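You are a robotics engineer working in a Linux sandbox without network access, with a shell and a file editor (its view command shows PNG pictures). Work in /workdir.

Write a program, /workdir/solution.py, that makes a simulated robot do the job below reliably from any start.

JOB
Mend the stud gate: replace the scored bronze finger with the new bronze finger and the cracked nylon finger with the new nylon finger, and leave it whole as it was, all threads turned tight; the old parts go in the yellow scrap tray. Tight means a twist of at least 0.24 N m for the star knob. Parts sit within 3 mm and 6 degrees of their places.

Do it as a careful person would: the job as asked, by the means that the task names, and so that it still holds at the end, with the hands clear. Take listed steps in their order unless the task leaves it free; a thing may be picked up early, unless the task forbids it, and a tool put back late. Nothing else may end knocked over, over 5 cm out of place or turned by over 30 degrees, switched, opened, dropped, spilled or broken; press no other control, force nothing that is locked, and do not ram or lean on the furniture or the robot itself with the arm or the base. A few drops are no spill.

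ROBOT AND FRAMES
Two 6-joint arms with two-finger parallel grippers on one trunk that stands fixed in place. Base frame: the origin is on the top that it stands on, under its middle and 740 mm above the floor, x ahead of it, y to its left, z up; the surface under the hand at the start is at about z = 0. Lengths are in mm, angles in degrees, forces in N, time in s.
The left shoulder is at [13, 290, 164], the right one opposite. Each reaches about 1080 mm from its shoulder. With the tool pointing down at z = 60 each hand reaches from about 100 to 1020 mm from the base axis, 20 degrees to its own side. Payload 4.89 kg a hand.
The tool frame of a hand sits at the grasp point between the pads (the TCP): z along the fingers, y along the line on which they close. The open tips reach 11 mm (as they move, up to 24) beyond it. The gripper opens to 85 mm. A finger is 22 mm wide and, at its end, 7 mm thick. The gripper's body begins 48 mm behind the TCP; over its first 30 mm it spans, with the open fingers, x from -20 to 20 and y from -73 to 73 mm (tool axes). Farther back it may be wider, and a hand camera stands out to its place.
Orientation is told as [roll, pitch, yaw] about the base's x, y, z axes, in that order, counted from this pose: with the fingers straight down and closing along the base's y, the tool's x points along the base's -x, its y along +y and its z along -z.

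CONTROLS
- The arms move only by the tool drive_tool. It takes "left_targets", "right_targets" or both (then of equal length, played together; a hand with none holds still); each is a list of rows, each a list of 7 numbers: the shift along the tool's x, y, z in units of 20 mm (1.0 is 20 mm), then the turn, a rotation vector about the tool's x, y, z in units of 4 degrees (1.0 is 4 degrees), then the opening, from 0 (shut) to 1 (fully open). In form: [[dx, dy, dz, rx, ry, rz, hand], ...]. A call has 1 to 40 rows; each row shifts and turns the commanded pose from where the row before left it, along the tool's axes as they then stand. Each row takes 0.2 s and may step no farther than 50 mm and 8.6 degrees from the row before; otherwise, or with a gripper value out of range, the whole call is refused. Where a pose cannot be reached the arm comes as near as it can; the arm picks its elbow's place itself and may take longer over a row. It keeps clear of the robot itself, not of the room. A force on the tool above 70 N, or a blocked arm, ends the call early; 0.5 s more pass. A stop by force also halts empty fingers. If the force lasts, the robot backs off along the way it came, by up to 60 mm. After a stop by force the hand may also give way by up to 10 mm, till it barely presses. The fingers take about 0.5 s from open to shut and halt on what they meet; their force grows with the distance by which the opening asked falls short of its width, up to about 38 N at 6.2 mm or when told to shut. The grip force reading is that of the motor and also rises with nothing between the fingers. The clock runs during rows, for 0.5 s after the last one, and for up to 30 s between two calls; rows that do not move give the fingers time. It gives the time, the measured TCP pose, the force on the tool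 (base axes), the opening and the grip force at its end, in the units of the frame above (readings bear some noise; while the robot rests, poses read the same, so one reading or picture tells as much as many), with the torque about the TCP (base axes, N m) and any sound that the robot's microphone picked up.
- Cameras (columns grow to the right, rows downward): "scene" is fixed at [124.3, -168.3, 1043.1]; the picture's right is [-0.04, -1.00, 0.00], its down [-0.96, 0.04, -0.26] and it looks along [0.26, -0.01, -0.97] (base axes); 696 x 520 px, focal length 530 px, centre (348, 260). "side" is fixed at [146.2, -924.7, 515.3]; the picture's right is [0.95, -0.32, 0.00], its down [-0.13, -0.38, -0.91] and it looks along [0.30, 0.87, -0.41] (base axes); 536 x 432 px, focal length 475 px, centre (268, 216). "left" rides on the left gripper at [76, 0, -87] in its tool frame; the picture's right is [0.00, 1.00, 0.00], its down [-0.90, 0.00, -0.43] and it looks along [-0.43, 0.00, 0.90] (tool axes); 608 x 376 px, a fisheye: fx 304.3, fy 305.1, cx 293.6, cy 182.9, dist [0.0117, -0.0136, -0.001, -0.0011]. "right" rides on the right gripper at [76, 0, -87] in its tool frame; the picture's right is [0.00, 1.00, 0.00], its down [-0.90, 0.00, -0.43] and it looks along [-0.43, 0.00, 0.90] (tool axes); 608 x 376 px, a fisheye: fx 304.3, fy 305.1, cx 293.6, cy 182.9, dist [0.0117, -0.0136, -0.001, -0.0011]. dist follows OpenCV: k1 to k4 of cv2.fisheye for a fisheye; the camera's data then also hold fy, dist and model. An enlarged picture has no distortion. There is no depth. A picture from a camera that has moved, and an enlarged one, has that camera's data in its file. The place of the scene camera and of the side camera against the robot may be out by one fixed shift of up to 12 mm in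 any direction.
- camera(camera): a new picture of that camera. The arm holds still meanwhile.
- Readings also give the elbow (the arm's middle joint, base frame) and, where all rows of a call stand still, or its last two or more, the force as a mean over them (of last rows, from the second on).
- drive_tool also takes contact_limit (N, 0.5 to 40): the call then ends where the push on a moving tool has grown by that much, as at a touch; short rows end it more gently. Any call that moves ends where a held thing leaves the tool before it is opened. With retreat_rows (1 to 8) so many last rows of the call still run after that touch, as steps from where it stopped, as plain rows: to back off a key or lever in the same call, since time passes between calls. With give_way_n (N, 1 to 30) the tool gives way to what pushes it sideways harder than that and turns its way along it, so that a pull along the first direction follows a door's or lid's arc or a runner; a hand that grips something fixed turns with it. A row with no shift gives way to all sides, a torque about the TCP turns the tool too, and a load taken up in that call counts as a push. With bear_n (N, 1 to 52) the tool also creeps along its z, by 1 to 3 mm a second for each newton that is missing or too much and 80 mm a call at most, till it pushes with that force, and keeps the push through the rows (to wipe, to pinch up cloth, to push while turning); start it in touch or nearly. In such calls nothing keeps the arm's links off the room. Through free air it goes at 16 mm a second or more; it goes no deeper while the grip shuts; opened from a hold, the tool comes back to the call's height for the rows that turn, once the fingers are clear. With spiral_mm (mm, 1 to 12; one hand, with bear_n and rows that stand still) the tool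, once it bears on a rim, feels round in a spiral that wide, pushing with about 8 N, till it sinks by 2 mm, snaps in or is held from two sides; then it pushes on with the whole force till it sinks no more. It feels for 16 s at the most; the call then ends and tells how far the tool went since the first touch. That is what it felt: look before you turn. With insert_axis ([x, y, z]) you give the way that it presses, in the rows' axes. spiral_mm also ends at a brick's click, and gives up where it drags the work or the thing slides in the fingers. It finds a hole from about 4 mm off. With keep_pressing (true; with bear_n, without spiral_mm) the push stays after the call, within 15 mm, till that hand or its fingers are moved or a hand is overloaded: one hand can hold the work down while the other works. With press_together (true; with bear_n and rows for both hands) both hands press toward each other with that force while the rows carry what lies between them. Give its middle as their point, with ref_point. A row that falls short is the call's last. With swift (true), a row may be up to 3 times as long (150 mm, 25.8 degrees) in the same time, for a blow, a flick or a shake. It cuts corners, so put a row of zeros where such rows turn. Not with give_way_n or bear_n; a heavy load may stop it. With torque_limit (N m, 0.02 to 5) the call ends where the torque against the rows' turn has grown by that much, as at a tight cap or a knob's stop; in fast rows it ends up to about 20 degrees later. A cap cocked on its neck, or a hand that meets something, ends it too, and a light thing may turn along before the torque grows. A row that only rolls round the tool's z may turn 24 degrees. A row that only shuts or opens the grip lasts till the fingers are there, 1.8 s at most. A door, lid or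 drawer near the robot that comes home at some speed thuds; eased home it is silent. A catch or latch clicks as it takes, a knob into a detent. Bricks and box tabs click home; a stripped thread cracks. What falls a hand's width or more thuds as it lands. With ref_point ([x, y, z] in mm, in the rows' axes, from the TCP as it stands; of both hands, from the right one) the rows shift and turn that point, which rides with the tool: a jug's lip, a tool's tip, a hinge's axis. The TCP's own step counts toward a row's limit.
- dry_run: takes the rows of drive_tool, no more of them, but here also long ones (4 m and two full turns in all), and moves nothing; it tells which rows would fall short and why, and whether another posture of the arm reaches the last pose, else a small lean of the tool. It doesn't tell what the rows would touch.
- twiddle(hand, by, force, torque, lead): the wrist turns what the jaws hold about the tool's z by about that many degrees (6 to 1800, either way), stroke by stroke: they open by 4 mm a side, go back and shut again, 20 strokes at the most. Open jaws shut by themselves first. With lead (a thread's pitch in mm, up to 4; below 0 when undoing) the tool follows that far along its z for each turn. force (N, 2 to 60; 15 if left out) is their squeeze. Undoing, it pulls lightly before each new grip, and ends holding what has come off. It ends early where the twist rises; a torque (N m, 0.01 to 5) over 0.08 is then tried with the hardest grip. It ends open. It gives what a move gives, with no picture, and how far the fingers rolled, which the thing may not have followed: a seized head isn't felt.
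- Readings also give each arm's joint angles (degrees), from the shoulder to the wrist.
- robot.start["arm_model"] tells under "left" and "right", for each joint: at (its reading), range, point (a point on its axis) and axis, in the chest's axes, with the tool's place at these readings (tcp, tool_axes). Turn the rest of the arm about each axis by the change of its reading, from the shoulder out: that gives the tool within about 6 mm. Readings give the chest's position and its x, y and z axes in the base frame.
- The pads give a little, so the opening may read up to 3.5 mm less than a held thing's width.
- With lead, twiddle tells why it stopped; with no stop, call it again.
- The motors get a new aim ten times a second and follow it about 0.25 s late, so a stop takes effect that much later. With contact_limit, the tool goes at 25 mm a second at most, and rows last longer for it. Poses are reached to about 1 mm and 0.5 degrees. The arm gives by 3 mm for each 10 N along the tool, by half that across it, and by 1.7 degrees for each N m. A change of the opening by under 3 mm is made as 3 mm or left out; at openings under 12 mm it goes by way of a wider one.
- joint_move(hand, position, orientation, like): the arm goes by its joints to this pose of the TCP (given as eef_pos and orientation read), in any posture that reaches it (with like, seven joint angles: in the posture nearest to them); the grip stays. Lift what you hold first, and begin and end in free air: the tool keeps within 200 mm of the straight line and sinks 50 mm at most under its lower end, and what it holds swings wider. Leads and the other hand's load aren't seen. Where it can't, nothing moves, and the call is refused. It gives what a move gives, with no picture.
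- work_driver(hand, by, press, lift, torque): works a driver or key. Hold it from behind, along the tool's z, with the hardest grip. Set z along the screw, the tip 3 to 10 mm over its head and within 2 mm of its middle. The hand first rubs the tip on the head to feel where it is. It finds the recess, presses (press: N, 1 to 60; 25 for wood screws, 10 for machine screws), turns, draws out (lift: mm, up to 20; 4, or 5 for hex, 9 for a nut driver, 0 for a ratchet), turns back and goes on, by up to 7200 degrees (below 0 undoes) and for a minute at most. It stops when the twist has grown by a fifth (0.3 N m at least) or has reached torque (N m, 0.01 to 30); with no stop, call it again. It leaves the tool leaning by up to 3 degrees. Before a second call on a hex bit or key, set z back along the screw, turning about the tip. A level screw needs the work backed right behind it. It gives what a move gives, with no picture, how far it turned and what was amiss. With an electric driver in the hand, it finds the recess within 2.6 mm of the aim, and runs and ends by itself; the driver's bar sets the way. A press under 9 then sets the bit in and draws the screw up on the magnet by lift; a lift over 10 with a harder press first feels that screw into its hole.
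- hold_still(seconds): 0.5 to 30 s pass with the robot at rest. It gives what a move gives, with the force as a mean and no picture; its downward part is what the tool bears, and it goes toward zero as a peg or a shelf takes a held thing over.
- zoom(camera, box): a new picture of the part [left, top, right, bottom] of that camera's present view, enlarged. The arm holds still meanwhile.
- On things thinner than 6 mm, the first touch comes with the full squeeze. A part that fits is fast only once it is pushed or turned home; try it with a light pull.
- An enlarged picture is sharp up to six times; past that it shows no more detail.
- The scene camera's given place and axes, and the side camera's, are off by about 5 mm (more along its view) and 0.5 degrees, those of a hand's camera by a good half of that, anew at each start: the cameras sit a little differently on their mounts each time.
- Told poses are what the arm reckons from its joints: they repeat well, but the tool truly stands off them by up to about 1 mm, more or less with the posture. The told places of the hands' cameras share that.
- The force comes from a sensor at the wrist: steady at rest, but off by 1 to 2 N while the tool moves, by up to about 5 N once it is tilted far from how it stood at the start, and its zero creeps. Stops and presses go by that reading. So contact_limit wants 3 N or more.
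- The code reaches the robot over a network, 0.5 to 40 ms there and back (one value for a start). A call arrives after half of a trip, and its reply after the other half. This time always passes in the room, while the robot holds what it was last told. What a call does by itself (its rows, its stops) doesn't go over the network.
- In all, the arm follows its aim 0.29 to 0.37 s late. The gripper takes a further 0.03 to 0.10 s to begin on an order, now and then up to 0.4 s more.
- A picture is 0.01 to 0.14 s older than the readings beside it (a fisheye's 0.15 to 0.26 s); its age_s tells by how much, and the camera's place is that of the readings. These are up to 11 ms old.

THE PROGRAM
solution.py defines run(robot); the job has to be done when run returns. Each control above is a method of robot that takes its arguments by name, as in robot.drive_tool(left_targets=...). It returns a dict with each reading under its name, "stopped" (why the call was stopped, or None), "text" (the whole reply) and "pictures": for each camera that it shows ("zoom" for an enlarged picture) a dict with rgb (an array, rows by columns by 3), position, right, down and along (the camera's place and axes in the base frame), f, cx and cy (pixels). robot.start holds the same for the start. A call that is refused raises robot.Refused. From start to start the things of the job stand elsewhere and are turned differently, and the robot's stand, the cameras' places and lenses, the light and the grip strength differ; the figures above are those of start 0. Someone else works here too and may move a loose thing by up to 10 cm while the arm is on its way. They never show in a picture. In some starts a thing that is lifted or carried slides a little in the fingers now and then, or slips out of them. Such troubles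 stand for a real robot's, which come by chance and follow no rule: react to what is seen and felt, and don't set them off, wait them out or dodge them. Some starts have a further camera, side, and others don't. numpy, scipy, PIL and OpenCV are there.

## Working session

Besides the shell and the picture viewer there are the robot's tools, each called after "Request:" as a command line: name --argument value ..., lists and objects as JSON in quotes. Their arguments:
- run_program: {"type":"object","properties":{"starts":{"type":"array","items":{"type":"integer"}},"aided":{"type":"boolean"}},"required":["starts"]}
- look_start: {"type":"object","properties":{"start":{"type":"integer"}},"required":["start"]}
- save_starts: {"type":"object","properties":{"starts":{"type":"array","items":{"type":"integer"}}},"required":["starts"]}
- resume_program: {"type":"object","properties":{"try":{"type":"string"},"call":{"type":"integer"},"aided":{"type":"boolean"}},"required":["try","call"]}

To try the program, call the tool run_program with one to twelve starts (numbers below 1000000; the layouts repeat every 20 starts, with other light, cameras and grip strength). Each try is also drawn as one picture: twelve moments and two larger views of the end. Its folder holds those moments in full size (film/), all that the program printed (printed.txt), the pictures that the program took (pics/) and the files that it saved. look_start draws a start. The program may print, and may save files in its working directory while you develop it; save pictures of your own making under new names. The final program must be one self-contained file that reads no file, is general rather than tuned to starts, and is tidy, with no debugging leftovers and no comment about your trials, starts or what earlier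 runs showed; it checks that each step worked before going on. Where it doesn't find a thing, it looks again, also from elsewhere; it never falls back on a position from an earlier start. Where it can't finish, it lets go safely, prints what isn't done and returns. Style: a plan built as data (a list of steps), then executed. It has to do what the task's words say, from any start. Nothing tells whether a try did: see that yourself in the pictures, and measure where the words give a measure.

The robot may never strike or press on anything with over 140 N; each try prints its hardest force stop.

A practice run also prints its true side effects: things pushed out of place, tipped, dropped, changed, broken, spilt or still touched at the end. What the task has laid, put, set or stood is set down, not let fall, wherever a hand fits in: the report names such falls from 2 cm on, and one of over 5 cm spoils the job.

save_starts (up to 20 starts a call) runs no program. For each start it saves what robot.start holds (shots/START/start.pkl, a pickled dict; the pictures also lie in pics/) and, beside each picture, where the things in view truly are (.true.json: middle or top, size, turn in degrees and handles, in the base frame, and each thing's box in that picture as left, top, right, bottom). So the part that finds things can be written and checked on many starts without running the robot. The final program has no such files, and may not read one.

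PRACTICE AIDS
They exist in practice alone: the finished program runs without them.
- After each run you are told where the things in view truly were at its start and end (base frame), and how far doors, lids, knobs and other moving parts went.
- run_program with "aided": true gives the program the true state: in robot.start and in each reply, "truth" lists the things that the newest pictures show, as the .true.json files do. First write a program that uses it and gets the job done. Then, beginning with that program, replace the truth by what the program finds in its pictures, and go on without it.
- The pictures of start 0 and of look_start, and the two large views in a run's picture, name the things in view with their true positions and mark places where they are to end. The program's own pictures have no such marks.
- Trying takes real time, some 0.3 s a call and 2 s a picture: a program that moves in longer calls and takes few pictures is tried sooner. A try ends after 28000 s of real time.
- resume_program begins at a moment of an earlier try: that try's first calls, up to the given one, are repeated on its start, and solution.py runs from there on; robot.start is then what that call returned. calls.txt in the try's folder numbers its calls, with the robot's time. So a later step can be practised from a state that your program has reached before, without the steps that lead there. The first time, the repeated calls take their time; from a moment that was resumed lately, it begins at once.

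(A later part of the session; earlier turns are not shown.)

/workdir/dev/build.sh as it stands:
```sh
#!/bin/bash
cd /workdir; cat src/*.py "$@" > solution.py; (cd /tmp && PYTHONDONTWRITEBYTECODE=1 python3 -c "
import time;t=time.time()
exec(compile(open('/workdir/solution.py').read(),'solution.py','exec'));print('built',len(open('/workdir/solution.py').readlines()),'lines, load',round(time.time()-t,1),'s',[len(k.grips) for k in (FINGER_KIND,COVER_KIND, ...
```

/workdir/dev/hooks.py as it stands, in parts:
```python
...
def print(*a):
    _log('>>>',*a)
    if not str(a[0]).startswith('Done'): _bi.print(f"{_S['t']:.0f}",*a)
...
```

Request:
run_program --starts '[100,101,102,103,104,105,106,107,108,109]' --aided false

```text
start 100: the program ran to its end; ended at 813 s after 261 calls; force stops 0; side effects: none; picture: runs/036_start100/film.png
truly, at the start (base frame, mm): new bronze finger middle [286.0, 42.0, 10.0], turned -103.0 degrees; new nylon finger middle [421.0, 129.0, 10.0], turned 147.0 degrees; gate cover middle [330.0, -80.0, 48.0], turned -90.0 degrees; star knob middle [330.0, -80.0, 72.0], turned -90.0 degrees; scored bronze finger middle [321.0, -54.0, 40.0], turned -90.0 degrees; cracked nylon finger middle [321.0, -106.0, 40.0], turned -90.0 degrees; gate scrap top [345.0, -285.0, 4.0], turned -90.0 degrees; stud gate leaflet middle [639.0, -188.0, 133.0], turned -82.0 degrees; tape measure middle [469.0, 343.0, 33.0], turned -85.0 degrees; orange valve middle [385.0, -485.0, 24.0], turned -89.0 degrees; red valve middle [385.0, -543.0, 24.0], turned -87.0 degrees; yellow scrap tray middle [345.0, -285.0, 15.0], turned -90.0 degrees; yellow valve middle [385.0, -601.0, 24.0], turned -85.0 degrees
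truly, at the end (base frame, mm): new bronze finger middle [320.0, -54.0, 40.0], turned -90.0 degrees; new nylon finger middle [320.0, -106.0, 40.0], turned -90.0 degrees; gate cover middle [330.0, -80.0, 48.0], turned -90.0 degrees; star knob middle [330.0, -80.0, 72.0], turned -104.0 degrees; scored bronze finger middle [345.0, -255.0, 14.0], turned -90.0 degrees; cracked nylon finger middle [345.0, -315.0, 14.0], turned -90.0 degrees; gate scrap top [345.0, -285.0, 4.0], turned -90.0 degrees; tape measure middle [469.0, 343.0, 33.0], turned -85.0 degrees
Done: find the gate, the tray and the new fingers
Done: unscrew the star knob and set it aside
Trying again: the gate cover slipped out of the hand.
Done: lift off the cover and set it aside
Done: put the scored bronze finger in the scrap tray
Done: fit the new bronze finger
Done: put the cracked nylon finger in the scrap tray
Done: fit the new nylon finger
Done: see that the new bronze finger is still in its slot
Done: put the cover back
Done: screw the star knob on tight
Done: see that the tray is in its place
Done: see that the scored bronze finger is still in the tray
Done: see that the cracked nylon finger is still in the tray
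Done: take the hand clear

start 101: the program ran to its end; ended at 837 s after 251 calls; force stops 0; side effects: none; picture: runs/036_start101/film.png
truly, at the start (base frame, mm): new bronze finger middle [281.0, 23.0, 10.0], turned 177.0 degrees; new nylon finger middle [229.0, -86.0, 10.0], turned 96.0 degrees; gate cover middle [330.0, -180.0, 48.0], turned -90.0 degrees; star knob middle [330.0, -180.0, 72.0], turned -90.0 degrees; scored bronze finger middle [321.0, -154.0, 40.0], turned -90.0 degrees; cracked nylon finger middle [321.0, -206.0, 40.0], turned -90.0 degrees; gate scrap top [345.0, -385.0, 4.0], turned -90.0 degrees; orange valve middle [385.0, -585.0, 24.0], turned -89.0 degrees; red valve middle [385.0, -643.0, 24.0], turned -87.0 degrees; white valve middle [263.0, -585.0, 24.0], turned -95.0 degrees; green valve middle [263.0, -643.0, 24.0], turned -93.0 degrees; yellow scrap tray middle [345.0, -385.0, 15.0], turned -90.0 degrees; yellow valve middle [385.0, -701.0, 24.0], turned -85.0 degrees; blue valve middle [263.0, -701.0, 24.0], turned -91.0 degrees; stud gate leaflet middle [588.0, -296.0, 133.0], turned -82.0 degrees; tape measure middle [470.0, 243.0, 33.0], turned -85.0 degrees
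truly, at the end (base frame, mm): new bronze finger middle [320.0, -154.0, 40.0], turned -90.0 degrees; new nylon finger middle [321.0, -206.0, 40.0], turned -90.0 degrees; gate cover middle [330.0, -180.0, 48.0], turned -90.0 degrees; star knob middle [330.0, -180.0, 72.0], turned -114.0 degrees; scored bronze finger middle [345.0, -355.0, 14.0], turned -90.0 degrees; cracked nylon finger middle [345.0, -415.0, 14.0], turned -90.0 degrees; gate scrap top [345.0, -385.0, 4.0], turned -90.0 degrees; tape measure middle [470.0, 243.0, 33.0], turned -85.0 degrees
Done: find the gate, the tray and the new fingers
Done: unscrew the star knob and set it aside
Done: lift off the cover and set it aside
Done: put the scored bronze finger in the scrap tray
Done: fit the new bronze finger
Trying again: the cracked nylon finger did not go into its place.
Trying again: the cracked nylon finger slipped out of the hand.
Done: put the cracked nylon finger in the scrap tray
Done: fit the new nylon finger
Done: see that the new bronze finger is still in its slot
Done: put the cover back
Done: screw the star knob on tight
Done: see that the tray is in its place
Done: see that the scored bronze finger is still in the tray
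Done: see that the cracked nylon finger is still in the tray
Done: take the hand clear

start 102: the program ran to its end; ended at 774 s after 229 calls; force stops 0; side effects: none; picture: runs/036_start102/film.png
truly, at the start (base frame, mm): new bronze finger middle [340.0, 182.0, 10.0], turned 126.0 degrees; new nylon finger middle [333.0, 44.0, 10.0], turned 81.0 degrees; gate cover middle [280.0, -130.0, 48.0], turned -90.0 degrees; star knob middle [280.0, -130.0, 72.0], turned -90.0 degrees; scored bronze finger middle [271.0, -104.0, 40.0], turned -90.0 degrees; cracked nylon finger middle [271.0, -156.0, 40.0], turned -90.0 degrees; gate scrap top [295.0, -335.0, 4.0], turned -90.0 degrees; stud gate leaflet middle [584.0, -64.0, 133.0], turned -86.0 degrees; orange valve middle [335.0, -535.0, 24.0], turned -89.0 degrees; red valve middle [335.0, -593.0, 24.0], turned -87.0 degrees; yellow scrap tray middle [295.0, -335.0, 15.0], turned -90.0 degrees; yellow valve middle [335.0, -651.0, 24.0], turned -85.0 degrees; white valve middle [213.0, -535.0, 24.0], turned -95.0 degrees; green valve middle [213.0, -593.0, 24.0], turned -93.0 degrees; tape measure middle [420.0, 293.0, 33.0], turned -85.0 degrees; blue valve middle [213.0, -651.0, 24.0], turned -91.0 degrees
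truly, at the end (base frame, mm): new bronze finger middle [270.0, -104.0, 40.0], turned -90.0 degrees; new nylon finger middle [271.0, -156.0, 40.0], turned -90.0 degrees; gate cover middle [280.0, -130.0, 48.0], turned -90.0 degrees; star knob middle [280.0, -130.0, 72.0], turned -109.0 degrees; scored bronze finger middle [295.0, -306.0, 14.0], turned -90.0 degrees; cracked nylon finger middle [295.0, -365.0, 14.0], turned -90.0 degrees; gate scrap top [295.0, -335.0, 4.0], turned -90.0 degrees; tape measure middle [420.0, 293.0, 33.0], turned -85.0 degrees
Done: find the gate, the tray and the new fingers
Done: unscrew the star knob and set it aside
Done: lift off the cover and set it aside
Done: put the scored bronze finger in the scrap tray
Done: fit the new bronze finger
Done: put the cracked nylon finger in the scrap tray
Done: fit the new nylon finger
Done: see that the new bronze finger is still in its slot
Done: put the cover back
Done: screw the star knob on tight
Done: see that the tray is in its place
Done: see that the scored bronze finger is still in the tray
Done: see that the cracked nylon finger is still in the tray
Done: take the hand clear

start 103: the program ran to its end; ended at 761 s after 227 calls; force stops 0; side effects: none; picture: runs/036_start103/film.png
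truly, at the start (base frame, mm): new bronze finger middle [400.0, 55.0, 10.0], turned 57.0 degrees; new nylon finger middle [238.0, 96.0, 10.0], turned -44.0 degrees; gate cover middle [330.0, -80.0, 48.0], turned -90.0 degrees; star knob middle [330.0, -80.0, 72.0], turned -90.0 degrees; scored bronze finger middle [320.0, -54.0, 40.0], turned -90.0 degrees; cracked nylon finger middle [320.0, -106.0, 40.0], turned -90.0 degrees; gate scrap top [345.0, -285.0, 4.0], turned -90.0 degrees; stud gate leaflet middle [628.0, -13.0, 133.0], turned -87.0 degrees; orange valve middle [385.0, -485.0, 24.0], turned -89.0 degrees; red valve middle [385.0, -543.0, 24.0], turned -87.0 degrees; tape measure middle [470.0, 343.0, 33.0], turned -85.0 degrees; yellow scrap tray middle [345.0, -285.0, 15.0], turned -90.0 degrees; yellow valve middle [385.0, -601.0, 24.0], turned -85.0 degrees
truly, at the end (base frame, mm): new bronze finger middle [321.0, -54.0, 40.0], turned -90.0 degrees; new nylon finger middle [320.0, -106.0, 40.0], turned -90.0 degrees; gate cover middle [330.0, -80.0, 48.0], turned -90.0 degrees; star knob middle [330.0, -80.0, 72.0], turned -108.0 degrees; scored bronze finger middle [344.0, -256.0, 14.0], turned -90.0 degrees; cracked nylon finger middle [345.0, -315.0, 14.0], turned -90.0 degrees; gate scrap top [345.0, -285.0, 4.0], turned -90.0 degrees; tape measure middle [470.0, 343.0, 33.0], turned -85.0 degrees
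Done: find the gate, the tray and the new fingers
Done: unscrew the star knob and set it aside
Done: lift off the cover and set it aside
Done: put the scored bronze finger in the scrap tray
Done: fit the new bronze finger
Done: put the cracked nylon finger in the scrap tray
Done: fit the new nylon finger
Done: see that the new bronze finger is still in its slot
Done: put the cover back
Done: screw the star knob on tight
Done: see that the tray is in its place
Done: see that the scored bronze finger is still in the tray
Done: see that the cracked nylon finger is still in the tray
Done: take the hand clear

start 104: the program ran to its end; ended at 751 s after 229 calls; force stops 0; side effects: none; picture: runs/036_start104/film.png
truly, at the start (base frame, mm): new bronze finger middle [418.0, 157.0, 10.0], turned 81.0 degrees; new nylon finger middle [382.0, -11.0, 10.0], turned 110.0 degrees; gate cover middle [330.0, -130.0, 48.0], turned -90.0 degrees; star knob middle [330.0, -130.0, 72.0], turned -90.0 degrees; scored bronze finger middle [321.0, -104.0, 40.0], turned -90.0 degrees; cracked nylon finger middle [321.0, -156.0, 40.0], turned -90.0 degrees; gate scrap top [345.0, -335.0, 4.0], turned -90.0 degrees; orange valve middle [385.0, -535.0, 24.0], turned -89.0 degrees; yellow scrap tray middle [345.0, -335.0, 15.0], turned -90.0 degrees; red valve middle [385.0, -593.0, 24.0], turned -87.0 degrees; stud gate leaflet middle [646.0, -220.0, 133.0], turned -97.0 degrees; white valve middle [263.0, -535.0, 24.0], turned -95.0 degrees; yellow valve middle [385.0, -651.0, 24.0], turned -85.0 degrees; green valve middle [263.0, -593.0, 24.0], turned -93.0 degrees; blue valve middle [263.0, -651.0, 24.0], turned -91.0 degrees; tape measure middle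 [470.0, 293.0, 33.0], turned -85.0 degrees
truly, at the end (base frame, mm): new bronze finger middle [320.0, -104.0, 40.0], turned -90.0 degrees; new nylon finger middle [321.0, -156.0, 40.0], turned -90.0 degrees; gate cover middle [330.0, -130.0, 48.0], turned -90.0 degrees; star knob middle [330.0, -130.0, 72.0], turned -106.0 degrees; scored bronze finger middle [344.0, -305.0, 14.0], turned -90.0 degrees; cracked nylon finger middle [345.0, -365.0, 14.0], turned -90.0 degrees; gate scrap top [345.0, -335.0, 4.0], turned -90.0 degrees; tape measure middle [470.0, 293.0, 33.0], turned -85.0 degrees
Done: find the gate, the tray and the new fingers
Done: unscrew the star knob and set it aside
Done: lift off the cover and set it aside
Done: put the scored bronze finger in the scrap tray
Done: fit the new bronze finger
Done: put the cracked nylon finger in the scrap tray
Done: fit the new nylon finger
Done: see that the new bronze finger is still in its slot
Done: put the cover back
Done: screw the star knob on tight
Done: see that the tray is in its place
Done: see that the scored bronze finger is still in the tray
Done: see that the cracked nylon finger is still in the tray
Done: take the hand clear

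start 105: the program ran to its end; ended at 776 s after 227 calls; force stops 0; side effects: none; picture: runs/036_start105/film.png
truly, at the start (base frame, mm): new bronze finger middle [351.0, 26.0, 10.0], turned 90.0 degrees; new nylon finger middle [400.0, 177.0, 10.0], turned 123.0 degrees; gate cover middle [330.0, -80.0, 48.0], turned -90.0 degrees; star knob middle [330.0, -80.0, 72.0], turned -90.0 degrees; scored bronze finger middle [321.0, -54.0, 40.0], turned -90.0 degrees; cracked nylon finger middle [321.0, -106.0, 40.0], turned -90.0 degrees; gate scrap top [345.0, -285.0, 4.0], turned -90.0 degrees; stud gate leaflet middle [580.0, 32.0, 133.0], turned -87.0 degrees; orange valve middle [385.0, -485.0, 24.0], turned -89.0 degrees; yellow scrap tray middle [345.0, -285.0, 15.0], turned -90.0 degrees; red valve middle [385.0, -543.0, 24.0], turned -87.0 degrees; tape measure middle [469.0, 343.0, 33.0], turned -85.0 degrees; yellow valve middle [385.0, -601.0, 24.0], turned -85.0 degrees; white valve middle [263.0, -485.0, 24.0], turned -95.0 degrees; green valve middle [263.0, -543.0, 24.0], turned -93.0 degrees
truly, at the end (base frame, mm): new bronze finger middle [320.0, -54.0, 40.0], turned -90.0 degrees; new nylon finger middle [321.0, -106.0, 40.0], turned -90.0 degrees; gate cover middle [330.0, -80.0, 48.0], turned -90.0 degrees; star knob middle [330.0, -80.0, 72.0], turned -106.0 degrees; scored bronze finger middle [345.0, -255.0, 14.0], turned -90.0 degrees; cracked nylon finger middle [345.0, -315.0, 14.0], turned -90.0 degrees; gate scrap top [345.0, -285.0, 4.0], turned -90.0 degrees; tape measure middle [469.0, 343.0, 33.0], turned -85.0 degrees; stud gate leaflet middle [580.0, 32.0, 133.0], turned -87.0 degrees
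Done: find the gate, the tray and the new fingers
Done: unscrew the star knob and set it aside
Done: lift off the cover and set it aside
Done: put the scored bronze finger in the scrap tray
Done: fit the new bronze finger
Done: put the cracked nylon finger in the scrap tray
Done: fit the new nylon finger
Done: see that the new bronze finger is still in its slot
Done: put the cover back
Done: screw the star knob on tight
Done: see that the tray is in its place
Done: see that the scored bronze finger is still in the tray
Done: see that the cracked nylon finger is still in the tray
Done: take the hand clear

start 106: the program ran to its end; ended at 766 s after 227 calls; force stops 0; side effects: none; picture: runs/036_start106/film.png
truly, at the start (base frame, mm): new bronze finger middle [202.0, -20.0, 10.0], turned -129.0 degrees; new nylon finger middle [395.0, 44.0, 10.0], turned -144.0 degrees; gate cover middle [330.0, -80.0, 48.0], turned -90.0 degrees; star knob middle [330.0, -80.0, 72.0], turned -90.0 degrees; scored bronze finger middle [321.0, -54.0, 40.0], turned -90.0 degrees; cracked nylon finger middle [321.0, -106.0, 40.0], turned -90.0 degrees; gate scrap top [345.0, -285.0, 4.0], turned -90.0 degrees; stud gate leaflet middle [621.0, -65.0, 133.0], turned -86.0 degrees; tape measure middle [469.0, 343.0, 33.0], turned -85.0 degrees; yellow scrap tray middle [345.0, -285.0, 15.0], turned -90.0 degrees; orange valve middle [385.0, -485.0, 24.0], turned -89.0 degrees; red valve middle [385.0, -543.0, 24.0], turned -87.0 degrees; white valve middle [263.0, -485.0, 24.0], turned -95.0 degrees; yellow valve middle [385.0, -601.0, 24.0], turned -85.0 degrees; green valve middle [263.0, -543.0, 24.0], turned -93.0 degrees
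truly, at the end (base frame, mm): new bronze finger middle [320.0, -54.0, 40.0], turned -90.0 degrees; new nylon finger middle [320.0, -106.0, 40.0], turned -90.0 degrees; gate cover middle [330.0, -80.0, 48.0], turned -90.0 degrees; star knob middle [330.0, -80.0, 72.0], turned -106.0 degrees; scored bronze finger middle [345.0, -255.0, 14.0], turned -90.0 degrees; cracked nylon finger middle [345.0, -315.0, 14.0], turned -90.0 degrees; gate scrap top [345.0, -285.0, 4.0], turned -90.0 degrees; tape measure middle [469.0, 343.0, 33.0], turned -85.0 degrees
Done: find the gate, the tray and the new fingers
Done: unscrew the star knob and set it aside
Done: lift off the cover and set it aside
Done: put the scored bronze finger in the scrap tray
Done: fit the new bronze finger
Done: put the cracked nylon finger in the scrap tray
Done: fit the new nylon finger
Done: see that the new bronze finger is still in its slot
Done: put the cover back
Done: screw the star knob on tight
Done: see that the tray is in its place
Done: see that the scored bronze finger is still in the tray
Done: see that the cracked nylon finger is still in the tray
Done: take the hand clear

start 107: the program ran to its end; ended at 750 s after 230 calls; force stops 0; side effects: none; picture: runs/036_start107/film.png
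truly, at the start (base frame, mm): new bronze finger middle [218.0, 61.0, 10.0], turned 98.0 degrees; new nylon finger middle [388.0, 58.0, 10.0], turned 105.0 degrees; gate cover middle [330.0, -80.0, 48.0], turned -90.0 degrees; star knob middle [330.0, -80.0, 72.0], turned -90.0 degrees; scored bronze finger middle [320.0, -54.0, 40.0], turned -90.0 degrees; cracked nylon finger middle [320.0, -106.0, 40.0], turned -90.0 degrees; gate scrap top [345.0, -285.0, 4.0], turned -90.0 degrees; stud gate leaflet middle [616.0, -22.0, 133.0], turned -98.0 degrees; tape measure middle [470.0, 343.0, 33.0], turned -85.0 degrees; orange valve middle [385.0, -485.0, 24.0], turned -89.0 degrees; yellow scrap tray middle [345.0, -285.0, 15.0], turned -90.0 degrees; red valve middle [385.0, -543.0, 24.0], turned -87.0 degrees; yellow valve middle [385.0, -601.0, 24.0], turned -85.0 degrees
truly, at the end (base frame, mm): new bronze finger middle [320.0, -54.0, 40.0], turned -90.0 degrees; new nylon finger middle [320.0, -106.0, 40.0], turned -90.0 degrees; gate cover middle [330.0, -80.0, 48.0], turned -90.0 degrees; star knob middle [330.0, -80.0, 72.0], turned -109.0 degrees; scored bronze finger middle [345.0, -255.0, 14.0], turned -90.0 degrees; cracked nylon finger middle [345.0, -315.0, 14.0], turned -90.0 degrees; gate scrap top [345.0, -285.0, 4.0], turned -90.0 degrees; tape measure middle [470.0, 343.0, 33.0], turned -85.0 degrees
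Done: find the gate, the tray and the new fingers
Done: unscrew the star knob and set it aside
Done: lift off the cover and set it aside
Done: put the scored bronze finger in the scrap tray
Done: fit the new bronze finger
Done: put the cracked nylon finger in the scrap tray
Done: fit the new nylon finger
Done: see that the new bronze finger is still in its slot
Done: put the cover back
Done: screw the star knob on tight
Done: see that the tray is in its place
Done: see that the scored bronze finger is still in the tray
Done: see that the cracked nylon finger is still in the tray
Done: take the hand clear

start 108: the program ran to its end; ended at 809 s after 249 calls; force stops 0; side effects: none; picture: runs/036_start108/film.png
truly, at the start (base frame, mm): new bronze finger middle [422.0, 113.0, 10.0], turned 117.0 degrees; new nylon finger middle [291.0, 78.0, 10.0], turned 167.0 degrees; gate cover middle [330.0, -130.0, 48.0], turned -90.0 degrees; star knob middle [330.0, -130.0, 72.0], turned -90.0 degrees; scored bronze finger middle [321.0, -104.0, 40.0], turned -90.0 degrees; cracked nylon finger middle [321.0, -156.0, 40.0], turned -90.0 degrees; gate scrap top [345.0, -335.0, 4.0], turned -90.0 degrees; tape measure middle [470.0, 293.0, 33.0], turned -85.0 degrees; stud gate leaflet middle [631.0, -172.0, 133.0], turned -87.0 degrees; yellow scrap tray middle [345.0, -335.0, 15.0], turned -90.0 degrees; orange valve middle [385.0, -535.0, 24.0], turned -89.0 degrees; red valve middle [385.0, -593.0, 24.0], turned -87.0 degrees; yellow valve middle [385.0, -651.0, 24.0], turned -85.0 degrees
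truly, at the end (base frame, mm): new bronze finger middle [321.0, -104.0, 40.0], turned -90.0 degrees; new nylon finger middle [320.0, -156.0, 40.0], turned -90.0 degrees; gate cover middle [330.0, -130.0, 48.0], turned -90.0 degrees; star knob middle [330.0, -130.0, 72.0], turned -106.0 degrees; scored bronze finger middle [345.0, -305.0, 14.0], turned -90.0 degrees; cracked nylon finger middle [345.0, -365.0, 14.0], turned -90.0 degrees; gate scrap top [345.0, -335.0, 4.0], turned -90.0 degrees; tape measure middle [470.0, 293.0, 33.0], turned -85.0 degrees
Done: find the gate, the tray and the new fingers
Done: unscrew the star knob and set it aside
Done: lift off the cover and set it aside
Done: put the scored bronze finger in the scrap tray
Trying again: the new bronze finger did not go into its place.
Done: fit the new bronze finger
Done: put the cracked nylon finger in the scrap tray
Done: fit the new nylon finger
Done: see that the new bronze finger is still in its slot
Done: put the cover back
Done: screw the star knob on tight
Done: see that the tray is in its place
Done: see that the scored bronze finger is still in the tray
Done: see that the cracked nylon finger is still in the tray
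Done: take the hand clear

start 109: the program ran to its end; ended at 873 s after 263 calls; force stops 0; side effects: none; picture: runs/036_start109/film.png
truly, at the start (base frame, mm): new bronze finger middle [267.0, 200.0, 10.0], turned 128.0 degrees; new nylon finger middle [349.0, 58.0, 10.0], turned -133.0 degrees; gate cover middle [330.0, -80.0, 48.0], turned -90.0 degrees; star knob middle [330.0, -80.0, 72.0], turned -90.0 degrees; scored bronze finger middle [321.0, -54.0, 40.0], turned -90.0 degrees; cracked nylon finger middle [321.0, -106.0, 40.0], turned -90.0 degrees; gate scrap top [345.0, -285.0, 4.0], turned -90.0 degrees; stud gate leaflet middle [599.0, -128.0, 133.0], turned -99.0 degrees; tape measure middle [469.0, 343.0, 33.0], turned -85.0 degrees; orange valve middle [385.0, -485.0, 24.0], turned -89.0 degrees; red valve middle [385.0, -543.0, 24.0], turned -87.0 degrees
truly, at the end (base frame, mm): new bronze finger middle [320.0, -54.0, 40.0], turned -90.0 degrees; new nylon finger middle [321.0, -106.0, 40.0], turned -90.0 degrees; gate cover middle [330.0, -80.0, 48.0], turned -90.0 degrees; star knob middle [330.0, -80.0, 72.0], turned -106.0 degrees; scored bronze finger middle [345.0, -256.0, 14.0], turned -90.0 degrees; cracked nylon finger middle [345.0, -315.0, 14.0], turned -90.0 degrees; gate scrap top [345.0, -285.0, 4.0], turned -90.0 degrees; tape measure middle [469.0, 343.0, 33.0], turned -85.0 degrees
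Done: find the gate, the tray and the new fingers
Done: unscrew the star knob and set it aside
Trying again: the gate cover slipped out of the hand.
Done: lift off the cover and set it aside
Done: put the scored bronze finger in the scrap tray
Done: fit the new bronze finger
Trying again: the cracked nylon finger slipped out of the hand.
Done: put the cracked nylon finger in the scrap tray
Done: fit the new nylon finger
Done: see that the new bronze finger is still in its slot
Done: put the cover back
Done: screw the star knob on tight
Done: see that the tray is in its place
Done: see that the scored bronze finger is still in the tray
Done: see that the cracked nylon finger is still in the tray
Done: take the hand clear
```

```bash
cd /workdir; ls runs/036_start101; for s in 100 101 102 103 104 105 106 107 108 109; do echo == $s; grep -i twiddle runs/036_start$s/calls.txt | cut -c1-330; done
```

```text
calls.txt
film
film.png
pics
printed.txt
solution.py
== 100
64 203.1 s twiddle
65 278.8 s twiddle
66 309.8 s twiddle
242 699.3 s twiddle
243 762.5 s twiddle
244 784.9 s twiddle
== 101
64 201.6 s twiddle
65 267.3 s twiddle
66 329.8 s twiddle
232 719.9 s twiddle
233 785.8 s twiddle
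234 809.5 s twiddle
== 102
65 201.4 s twiddle
66 263.9 s twiddle
67 326.8 s twiddle
210 655.5 s twiddle
211 721.2 s twiddle
212 744.8 s twiddle
== 103
63 196.4 s twiddle
64 259.8 s twiddle
65 322.3 s twiddle
208 641.2 s twiddle
209 708.5 s twiddle
210 732.2 s twiddle
== 104
65 193.9 s twiddle
66 269.8 s twiddle
67 317.0 s twiddle
210 633.7 s twiddle
211 698.1 s twiddle
212 721.6 s twiddle
== 105
63 195.3 s twiddle
64 260.4 s twiddle
65 323.2 s twiddle
208 656.2 s twiddle
209 722.6 s twiddle
210 746.3 s twiddle
== 106
63 201.8 s twiddle
64 266.9 s twiddle
65 328.9 s twiddle
208 647.8 s twiddle
209 714.3 s twiddle
210 737.6 s twiddle
== 107
66 194.8 s twiddle
67 269.7 s twiddle
68 315.9 s twiddle
211 633.9 s twiddle
212 698.2 s twiddle
213 721.9 s twiddle
== 108
67 202.3 s twiddle
68 279.1 s twiddle
69 324.7 s twiddle
230 694.4 s twiddle
231 757.1 s twiddle
232 779.9 s twiddle
== 109
74 238.8 s twiddle
75 303.0 s twiddle
76 365.6 s twiddle
244 749.9 s twiddle
245 819.1 s twiddle
246 843.7 s twiddle
```

View /workdir/runs/036_start101/film.png

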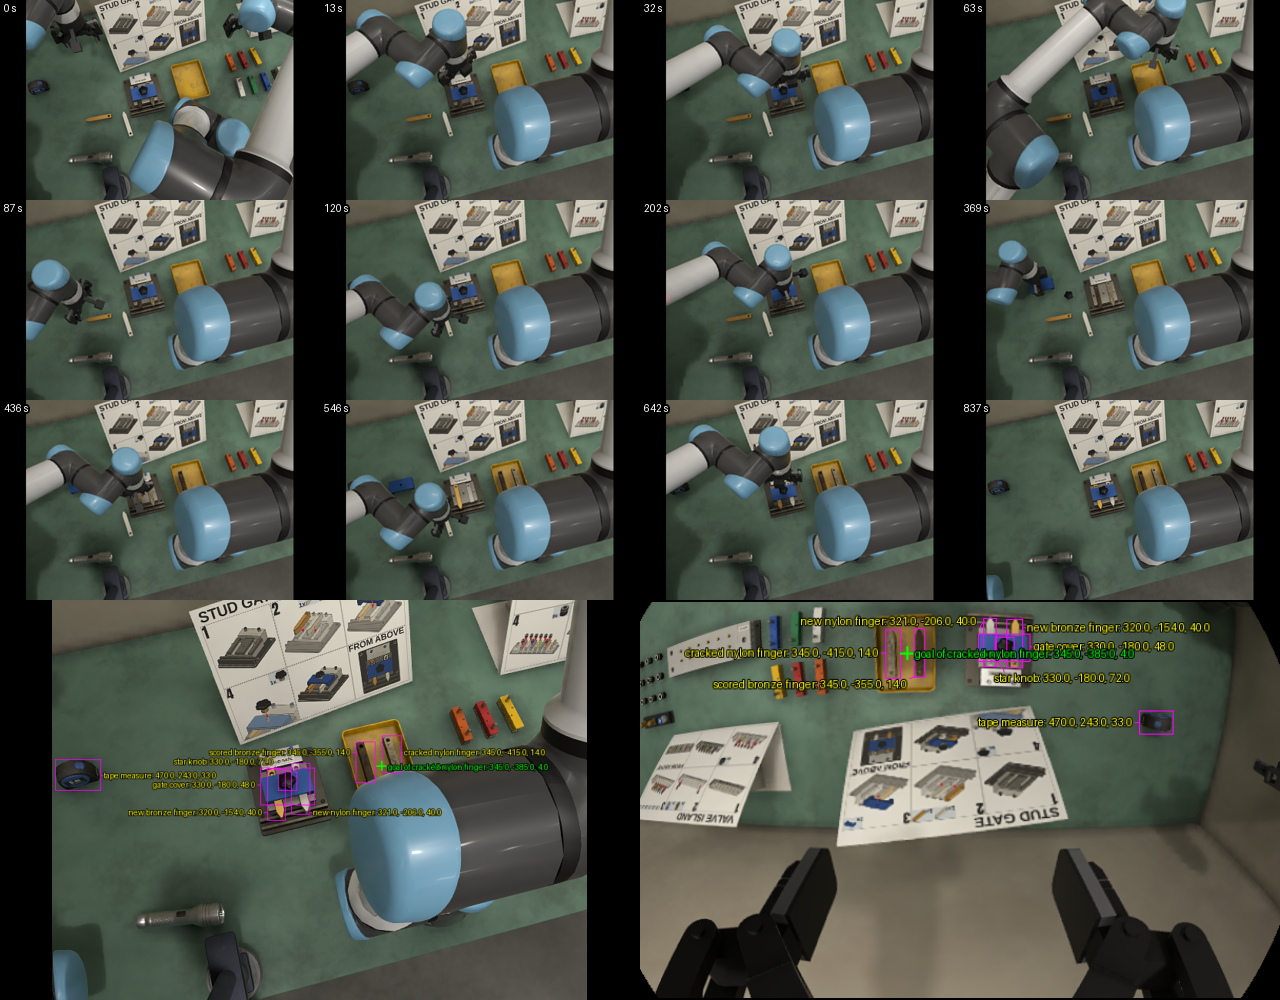

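```bash
cd /workdir && grep -n -i -A3 "twid" dev/hooks.py | head -40; for d in runs/035_start66 runs/035_start73 runs/032_start53; do echo == $d; grep -i "twid" $d/log.txt | cut -c1-420; done; ls runs | sed 's/_start.*//' | uniq -c | tr '\n' ' '
```

```text
20:            if name=='twiddle' or rep.get('stopped'): _log(name,{k:v for k,v in kw.items() if 'targets' not in k},'->',(rep.get('stopped') or '')[:70],rep.get('left_eef_pos'),'op',rep.get('left_opening'),'F',rep.get('left_ft_force'),'T',rep.get('left_torque'))
21-            elif 'out of reach' in rep.get('text',''): _log('REACH',[l for l in rep['text'].splitlines() if 'out of reach' in l],rep.get('left_eef_pos'),rep.get('left_orientation'))
22-            return rep
23-        return call
== runs/035_start66
 201.0 #64    twiddle {'hand': 'left', 'by': -1080, 'force': 20, 'torque': 1.0, 'lead': -1.25} ->  [330.3, -80.7, 88.7] op 50.4 F [0.5, -0.3, 0.9] T [0.06, 0.06, 0.0]
 266.1 #65    twiddle {'hand': 'left', 'by': -1080, 'force': 20, 'torque': 1.0, 'lead': -1.25} ->  [330.1, -80.3, 91.9] op 50.4 F [0.3, -0.8, 1.0] T [0.13, 0.05, 0.01]
 328.6 #66    twiddle {'hand': 'left', 'by': -1080, 'force': 20, 'torque': 1.0, 'lead': -1.25} -> it has come off its thread and is still held [330.1, -80.6, 99.2] op 33.9 F [0.4, -0.6, 0.2] T [0.09, 0.03, -0.01]
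 945.1 #351  twiddle {'hand': 'left', 'by': 1080, 'force': 20, 'torque': 0.4, 'lead': 1.25} ->  [330.4, -80.8, 91.1] op 50.4 F [0.5, -1.2, 0.7] T [0.17, 0.08, 0.02]
1009.1 #352  twiddle {'hand': 'left', 'by': 1080, 'force': 20, 'torque': 0.4, 'lead': 1.25} ->  [330.4, -80.8, 88.2] op 50.4 F [0.1, -1.0, 0.8] T [0.14, 0.01, 0.01]
1032.9 #353  twiddle {'hand': 'left', 'by': 1080, 'force': 20, 'torque': 0.4, 'lead': 1.25} -> the twist at the wrist rose to the torque asked for [330.4, -81.1, 88.2] op 50.4 F [-0.1, -1.1, 1.2] T [0.17, 0.0, 0.04]
== runs/035_start73
 206.4 #66    twiddle {'hand': 'left', 'by': -1080, 'force': 20, 'torque': 1.0, 'lead': -1.25} ->  [330.1, -80.4, 88.7] op 50.8 F [0.2, -0.3, 0.6] T [0.02, 0.03, -0.02]
 270.7 #67    twiddle {'hand': 'left', 'by': -1080, 'force': 20, 'torque': 1.0, 'lead': -1.25} ->  [330.1, -80.7, 91.8] op 50.8 F [-0.1, -0.2, -0.3] T [0.02, -0.01, -0.02]
 331.8 #68    twiddle {'hand': 'left', 'by': -1080, 'force': 20, 'torque': 1.0, 'lead': -1.25} -> it has come off its thread and is still held [330.3, -80.8, 99.6] op 34.1 F [0.5, -0.2, -0.9] T [0.01, 0.09, -0.03]
1501.4 #520  twiddle {'hand': 'left', 'by': 1080, 'force': 20, 'torque': 0.4, 'lead': 1.25} ->  [330.1, -80.7, 89.2] op 50.5 F [-0.1, -0.3, -0.2] T [0.03, -0.01, 0.0]
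1568.2 #521  twiddle {'hand': 'left', 'by': 1080, 'force': 20, 'torque': 0.4, 'lead': 1.25} ->  [330.2, -80.7, 87.4] op 50.8 F [0.2, 0.3, -0.7] T [-0.03, 0.04, 0.03]
1592.7 #522  twiddle {'hand': 'left', 'by': 1080, 'force': 20, 'torque': 0.4, 'lead': 1.25} -> the twist at the wrist rose to the torque asked for [330.0, -81.1, 87.7] op 50.8 F [-0.1, 0.1, -0.7] T [-0.01, -0.01, 0.0]
== runs/032_start53
 205.5 #64    twiddle {'hand': 'left', 'by': -1080, 'force': 20, 'torque': 1.0, 'lead': -1.25} ->  [329.5, -80.5, 88.7] op 50.9 F [1.0, -0.4, 0.1] T [0.09, 0.13, -0.02]
 270.8 #65    twiddle {'hand': 'left', 'by': -1080, 'force': 20, 'torque': 1.0, 'lead': -1.25} ->  [329.7, -80.0, 91.1] op 50.9 F [0.9, -0.4, -0.1] T [0.06, 0.11, -0.01]
 333.1 #66    twiddle {'hand': 'left', 'by': -1080, 'force': 20, 'torque': 1.0, 'lead': -1.25} -> it has come off its thread and is still held [329.5, -80.4, 99.2] op 34.0 F [0.8, -0.5, -0.1] T [0.08, 0.11, -0.01]
 649.1 #209  twiddle {'hand': 'left', 'by': 1080, 'force': 20, 'torque': 0.4, 'lead': 1.25} ->  [329.5, -80.2, 91.3] op 50.9 F [0.3, -0.4, 0.4] T [0.08, 0.03, 0.0]
 718.3 #210  twiddle {'hand': 'left', 'by': 1080, 'force': 20, 'torque': 0.4, 'lead': 1.25} ->  [330.2, -80.8, 88.3] op 50.9 F [0.6, -0.9, 0.2] T [0.14, 0.08, 0.01]
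 742.2 #211  twiddle {'hand': 'left', 'by': 1080, 'force': 20, 'torque': 0.4, 'lead': 1.25} -> the twist at the wrist rose to the torque asked for [329.7, -80.0, 88.5] op 50.9 F [0.6, -0.9, 0.3] T [0.15, 0.1, -0.01]
      1 002       1 003       1 004       1 005       1 006       1 007       6 008       6 009      12 010       1 011       1 012       1 013       1 014       1 015       2 016       1 017       1 018       1 019       6 020       6 021       4 022       4 023       1 024       4 025       4 026       2 027      10 028       1 029       8 030       1 031       8 032       6 033       6 034       6 035      10 036 
```

```bash
cd /workdir && grep -l -i "N m" runs/*/printed.txt runs/*/log.txt 2>/dev/null | head -20; grep -h -i "twist" runs/00*/printed.txt 2>/dev/null | cut -c1-400 | head -30
```

```text
tw  514.7 [330.8, -79.4, 90.7] [-0.2, 0.3, -134.7] F [0.0, 0.4, -1.4] T [-0.07, -0.04, 0.0] op 52.8 0.1 the twist at the wrist rose to the torque asked for ['fingers rolled: 128.0', 'strokes: 3', 'stopped: the twist at the wrist rose to the torque asked for']
```

```bash
cd /workdir && sed -n 60,68p runs/036_start102/calls.txt; sed -n 205,220p runs/036_start102/calls.txt; cat > dev/probe_knob.py <<'E'
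import numpy as np
def run(robot):
    def show(tag, r):
        k=[t for t in (r.get('truth') or []) if 'knob' in str(t)]
        print(tag, 'yaw', r['left_orientation'][2], 'Tz', r['left_torque'][2], 'op', r['left_opening'], 'knob', [(t.get('turn'),t.get('turned'),t.get('yaw')) for t in k] if k and isinstance(k[0],dict) else k, r['stopped'] or '')
    print(str(robot.start.get('truth'))[:600])
    r=robot.drive_tool(left_targets=[[0]*7]*4); show('shut',r)
    def step(deg,tag):
        r=robot.drive_tool(left_targets=[[0,0,0,0,0,deg/4,0],[0]*7,[0]*7]); show(tag,r); return r
    for i in range(14): step(-3,'undo')
    for i in range(26):
        r=step(3,'do')
        if abs(r['left_torque'][2])>0.55: break
    for i in range(8): step(-3,'undo')
E
cp dev/probe_knob.py solution.py
```

```text
60 128.1 s drive_tool
61 128.1 s zoom
62 133.5 s drive_tool
63 136.8 s drive_tool
64 136.8 s zoom
65 201.4 s twiddle
66 263.9 s twiddle
67 326.8 s twiddle
68 328.3 s drive_tool
205 580.5 s drive_tool
206 580.5 s zoom
207 584.8 s drive_tool
208 588.1 s drive_tool
209 588.2 s zoom
210 655.5 s twiddle
211 721.2 s twiddle
212 744.8 s twiddle
213 746.1 s drive_tool
214 747.2 s drive_tool
215 748.8 s drive_tool
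216 748.8 s zoom
217 752.4 s drive_tool
218 752.4 s zoom
219 755.9 s drive_tool
220 755.9 s zoom
```

Request:
resume_program --try "036_start102" --call 64 --aided true

```text
start 102: the program ran to its end; ended at 199 s after 47 calls; force stops 0; side effects: gate knob is still touched; picture: runs/037_start102/film.png
truly, at the start (base frame, mm): new bronze finger middle [340.0, 182.0, 10.0], turned 126.0 degrees; new nylon finger middle [333.0, 44.0, 10.0], turned 81.0 degrees; gate cover middle [280.0, -130.0, 48.0], turned -90.0 degrees; star knob middle [280.0, -130.0, 72.0], turned -90.0 degrees; scored bronze finger middle [271.0, -104.0, 40.0], turned -90.0 degrees; cracked nylon finger middle [271.0, -156.0, 40.0], turned -90.0 degrees; gate scrap top [295.0, -335.0, 4.0], turned -90.0 degrees; stud gate leaflet middle [584.0, -64.0, 133.0], turned -86.0 degrees; orange valve middle [335.0, -535.0, 24.0], turned -89.0 degrees; red valve middle [335.0, -593.0, 24.0], turned -87.0 degrees; yellow scrap tray middle [295.0, -335.0, 15.0], turned -90.0 degrees; yellow valve middle [335.0, -651.0, 24.0], turned -85.0 degrees; white valve middle [213.0, -535.0, 24.0], turned -95.0 degrees; green valve middle [213.0, -593.0, 24.0], turned -93.0 degrees; tape measure middle [420.0, 293.0, 33.0], turned -85.0 degrees; blue valve middle [213.0, -651.0, 24.0], turned -91.0 degrees
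truly, at the end (base frame, mm): new bronze finger middle [340.0, 182.0, 10.0], turned 126.0 degrees; new nylon finger middle [333.0, 44.0, 10.0], turned 81.0 degrees; gate cover middle [280.0, -130.0, 48.0], turned -90.0 degrees; star knob middle [280.0, -130.0, 72.0], turned -99.0 degrees; scored bronze finger middle [271.0, -104.0, 40.0], turned -90.0 degrees; cracked nylon finger middle [271.0, -156.0, 40.0], turned -90.0 degrees; gate scrap top [295.0, -335.0, 4.0], turned -90.0 degrees; yellow scrap tray middle [295.0, -335.0, 15.0], turned -90.0 degrees; stud gate leaflet middle [584.0, -64.0, 133.0], turned -86.0 degrees; torch middle [80.0, 133.0, 22.0], turned -100.0 degrees; orange valve middle [335.0, -535.0, 24.0], turned -89.0 degrees; white valve middle [213.0, -535.0, 24.0], turned -95.0 degrees; tape measure middle [420.0, 293.0, 33.0], turned -85.0 degrees
knob [(None, None, -81.0)] 
undo yaw 29.7 Tz -0.03 op 34.0 knob [(None, None, -78.0)] 
undo yaw 33.1 Tz -0.04 op 34.0 knob [(None, None, -75.0)] 
undo yaw 35.9 Tz -0.05 op 34.0 knob [(None, None, -72.0)] 
undo yaw 39.0 Tz -0.04 op 34.0 knob [(None, None, -69.0)] 
undo yaw 42.1 Tz -0.04 op 34.0 knob [(None, None, -66.0)] 
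undo yaw 45.0 Tz -0.05 op 34.0 knob [(None, None, -63.0)] 
undo yaw 48.1 Tz -0.04 op 34.0 knob [(None, None, -60.0)] 
undo yaw 51.0 Tz -0.06 op 34.0 knob [(None, None, -57.0)] 
undo yaw 54.0 Tz -0.05 op 34.0 knob [(None, None, -54.0)] 
undo yaw 57.1 Tz -0.04 op 34.0 knob [(None, None, -51.0)] 
undo yaw 60.0 Tz -0.04 op 34.0 knob [(None, None, -48.0)] 
do yaw 57.0 Tz 0.03 op 34.0 knob [(None, None, -51.0)] 
do yaw 54.0 Tz 0.03 op 34.0 knob [(None, None, -54.0)] 
do yaw 51.0 Tz 0.03 op 34.0 knob [(None, None, -57.0)] 
do yaw 48.1 Tz 0.03 op 34.0 knob [(None, None, -60.0)] 
do yaw 45.1 Tz 0.03 op 34.0 knob [(None, None, -63.0)] 
do yaw 42.1 Tz 0.03 op 34.0 knob [(None, None, -66.0)] 
do yaw 39.1 Tz 0.03 op 34.0 knob [(None, None, -69.0)] 
do yaw 36.1 Tz 0.01 op 34.0 knob [(None, None, -72.0)] 
do yaw 33.2 Tz 0.02 op 34.0 knob [(None, None, -75.0)] 
do yaw 30.2 Tz 0.02 op 34.0 knob [(None, None, -78.0)] 
do yaw 27.2 Tz 0.02 op 34.0 knob [(None, None, -81.0)] 
do yaw 24.2 Tz 0.03 op 34.0 knob [(None, None, -84.0)] 
do yaw 21.3 Tz 0.03 op 34.0 knob [(None, None, -87.0)] 
do yaw 18.3 Tz -0.01 op 34.0 knob [(None, None, -90.0)] 
do yaw 15.5 Tz 0.05 op 34.0 knob [(None, None, -92.0)] 
do yaw 12.4 Tz 0.13 op 34.0 knob [(None, None, -95.0)] 
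do yaw 9.6 Tz 0.28 op 34.0 knob [(None, None, -98.0)] 
do yaw 6.5 Tz 0.2 op 34.0 knob [(None, None, -101.0)] 
do yaw 3.5 Tz 0.39 op 34.0 knob [(None, None, -104.0)] 
do yaw 0.7 Tz 0.41 op 34.0 knob [(None, None, -106.0)] 
do yaw -2.2 Tz 0.49 op 34.4 knob [(None, None, -109.0)] 
do yaw -5.1 Tz 0.55 op 34.4 knob [(None, None, -111.0)] 
do yaw -8.0 Tz 0.44 op 34.4 knob [(None, None, -114.0)] 
do yaw -11.0 Tz 0.61 op 34.4 knob [(None, None, -116.0)] 
undo yaw -9.5 Tz -0.18 op 34.4 knob [(None, None, -116.0)] 
undo yaw -6.9 Tz -0.5 op 34.0 knob [(None, None, -115.0)] 
undo yaw -3.8 Tz -0.35 op 34.0 knob [(None, None, -113.0)] 
undo yaw -0.8 Tz -0.47 op 34.4 knob [(None, None, -110.0)] 
undo yaw 2.3 Tz -0.27 op 34.4 knob [(None, None, -108.0)] 
undo yaw 5.4 Tz -0.34 op 34.4 knob [(None, None, -105.0)] 
undo yaw 8.6 Tz -0.29 op 34.4 knob [(None, None, -101.0)] 
undo yaw 11.4 Tz -0.22 op 34.4 knob [(None, None, -99.0)]
```

```bash
cd /workdir && head -7 runs/037_start102/printed.txt | cut -c1-260; dev/build.sh; cmp solution.py dev/solution_v1.py && echo restored
```

```text
[{'name': 'new bronze finger', 'centre': [340.0, 182.0, 10.0], 'size': [16.0, 105.0, 20.0], 'yaw': 126.0, 'tilt': 0, 'foot_top_z': [0.0, 20.0]}, {'name': 'new nylon finger', 'centre': [333.0, 44.0, 10.0], 'size': [16.0, 105.0, 20.0], 'yaw': 81.0, 'tilt': 0, 'f
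shut yaw 18.0 Tz -0.05 op 34.0 knob [(None, None, -90.0)] 
undo yaw 21.1 Tz 0.01 op 34.0 knob [(None, None, -87.0)] 
undo yaw 23.7 Tz -0.05 op 34.0 knob [(None, None, -84.0)] 
undo yaw 26.7 Tz -0.02 op 34.0 knob [(None, None, -81.0)] 
undo yaw 29.7 Tz -0.03 op 34.0 knob [(None, None, -78.0)] 
undo yaw 33.1 Tz -0.04 op 34.0 knob [(None, None, -75.0)] 
built 1460 lines, load 2.4 s [2336, 882, 2056] 170
restored
```

```bash
cd /workdir && for s in 101 108; do echo == $s; awk '$2>400 && $2<580' runs/036_start$s/calls.txt | tr '\n' ';' | sed 's/ s drive_tool//g' | cut -c1-1500; echo; ls runs/036_start$s/pics/*.png | wc -l; done; grep -h -o "star knob[^;]*" runs/0[23]*/log.txt | head -3; tail -5 runs/032_start53/log.txt | cut -c1-400
```

```text
== 101
105 400.7;106 402.6;107 403.7;108 405.7;109 405.7 s zoom;110 409.3;111 409.3 s zoom;112 414.2;113 414.3 s zoom;114 419.6;115 422.9;116 422.9 s zoom;117 424.4;118 426.5;119 430.0;120 430.0 s zoom;121 431.5;122 433.7;123 435.2;124 436.3;125 438.2;126 438.2 s zoom;127 441.8;128 441.8 s zoom;129 443.7;130 443.7 s zoom;131 447.4;132 447.4 s zoom;133 449.7;134 452.9;135 452.9 s zoom;136 454.5;137 456.6;138 459.8;139 459.8 s zoom;140 461.2;141 463.2;142 465.3;143 487.6;144 489.5;145 491.8;146 496.1;147 496.1 s zoom;148 499.7;149 499.7 s zoom;150 503.3;151 503.3 s zoom;152 512.1;153 512.1 s zoom;154 515.7;155 515.7 s zoom;156 517.6;157 520.9;158 521.0 s zoom;159 522.5;160 524.7;161 529.8;162 529.8 s zoom;163 531.3;164 533.5;165 535.4;166 536.5;167 538.4;168 538.4 s zoom;169 542.0;170 542.0 s zoom;171 545.9;172 545.9 s zoom;173 553.2;174 556.5;175 556.5 s zoom;176 558.0;177 560.5;178 566.2;179 566.2 s zoom;180 567.7;181 569.9;182 571.3;183 572.4;184 574.4;185 574.4 s zoom;186 578.0;187 578.0 s zoom;188 579.9;189 579.9 s zoom;

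91
== 108
111 401.0;112 401.0 s zoom;113 404.5;114 404.5 s zoom;115 409.8;116 409.8 s zoom;117 416.5;118 419.7;119 419.7 s zoom;120 421.2;121 423.2;122 428.3;123 428.3 s zoom;124 429.7;125 431.6;126 433.5;127 454.2;128 454.2 s zoom;129 455.6;130 457.9;131 459.3;132 460.3;133 462.2;134 462.2 s zoom;135 464.2;136 467.4;137 467.4 s zoom;138 468.9;139 471.0;140 474.8;141 474.8 s zoom;142 476.2;143 478.4;144 480.2;145 481.2;146 483.1;147 483.1 s zoom;148 486.7;149 486.7 s zoom;150 488.5;151 488.6 s zoom;152 492.1;153 492.1 s zoom;154 494.3;155 497.5;156 497.5 s zoom;157 499.0;158 501.1;159 504.1;160 504.1 s zoom;161 505.5;162 507.6;163 509.4;164 510.5;165 512.4;166 512.4 s zoom;167 515.9;168 515.9 s zoom;169 521.4;170 521.4 s zoom;171 526.8;172 530.0;173 530.0 s zoom;174 531.7;175 533.8;176 537.4;177 537.4 s zoom;178 538.8;179 540.9;180 542.4;181 543.4;182 545.3;183 545.3 s zoom;184 548.8;185 548.8 s zoom;186 550.6;187 550.6 s zoom;188 554.2;189 554.2 s zoom;190 558.6;191 558.6 s zoom;192 561.4;193 564.7;194 564.7 s zoom;195 566.8;196 568.8;197 573.2;198 573.2 s zoom;199 574.7;200 577.2;201 578.6;202 579.6;

88
star knob
star knob x2 q=0.68 col=0.96 [330.4 -180.0 71.2] yaw -0.5 up [-1.0 -3.6 57.2] TRUE d[0.4 0.0 -0.8] yaw 0 tilt 0 0.1s
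star knob
 758.7 #223  locate cracked nylon finger
 763.9 #227    refine cracked nylon finger x2 q=0.93 col=0.86 [344.6 -315.4 13.5] yaw -0.1 up [0.0 0.1 57.3] TRUE d[-1.4 -0.4 -0.5] yaw 0 tilt 0 0.0s
 763.9 #227  >>> Done: see that the cracked nylon finger is still in the tray
 771.2 #228  >>> Done: take the hand clear
 771.2 #228  cpu 44.824663276
```

```bash
cd /workdir && cat > dev/sheet.py <<'E'
import sys,glob,cv2,numpy as np
d,a,b=sys.argv[1],int(sys.argv[2]),int(sys.argv[3])
fs=[f for f in sorted(glob.glob(f'runs/{d}/pics/*_zoom.png')) if a<=int(f.split('/')[-1][:3])<=b]
ims=[]
for f in fs:
    im=cv2.resize(cv2.imread(f),(380,380),interpolation=cv2.INTER_AREA); cv2.putText(im,f.split('/')[-1][:3],(5,22),0,0.7,(0,255,255),2); ims.append(im)
while len(ims)%4: ims.append(np.zeros_like(ims[0]))
cv2.imwrite('view/sheet.png',np.vstack([np.hstack(ims[i:i+4]) for i in range(0,len(ims),4)])); print(len(fs))
E
ls runs/036_start108/pics | grep zoom.png | cut -c1-3 | tr '\n' ' '; echo; ls runs/036_start101/pics | grep zoom.png | cut -c1-3 | tr '\n' ' '
```

```text
008 012 014 018 022 025 027 030 032 035 038 040 043 046 049 052 054 057 060 062 065 067 070 073 075 078 080 084 093 099 101 104 107 111 118 120 122 126 130 136 138 141 144 148 154 161 164 168 175 177 179 181 184 188 195 197 199 202 207 213 215 217 219 221 224 229 235 237 239 242 247 256 258 261 270 272 274 276 278 281 283 
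008 010 013 015 018 021 023 026 028 031 034 038 040 043 045 048 050 053 056 058 061 063 066 069 071 074 076 080 089 095 097 100 103 107 114 116 118 122 126 132 134 137 140 144 151 153 155 157 160 165 174 176 178 180 183 186 190 196 198 201 204 208 214 217 219 221 223 226 230 237 239 241 244 248 258 260 263 272 274 276 278 280 282 285 
```

```bash
cd /workdir && python3 dev/sheet.py 036_start108 130 168 && cp view/sheet.png view/sheet108.png && python3 dev/sheet.py 036_start101 155 186 && cp view/sheet.png view/sheet101.png
```

```text
10
10
```

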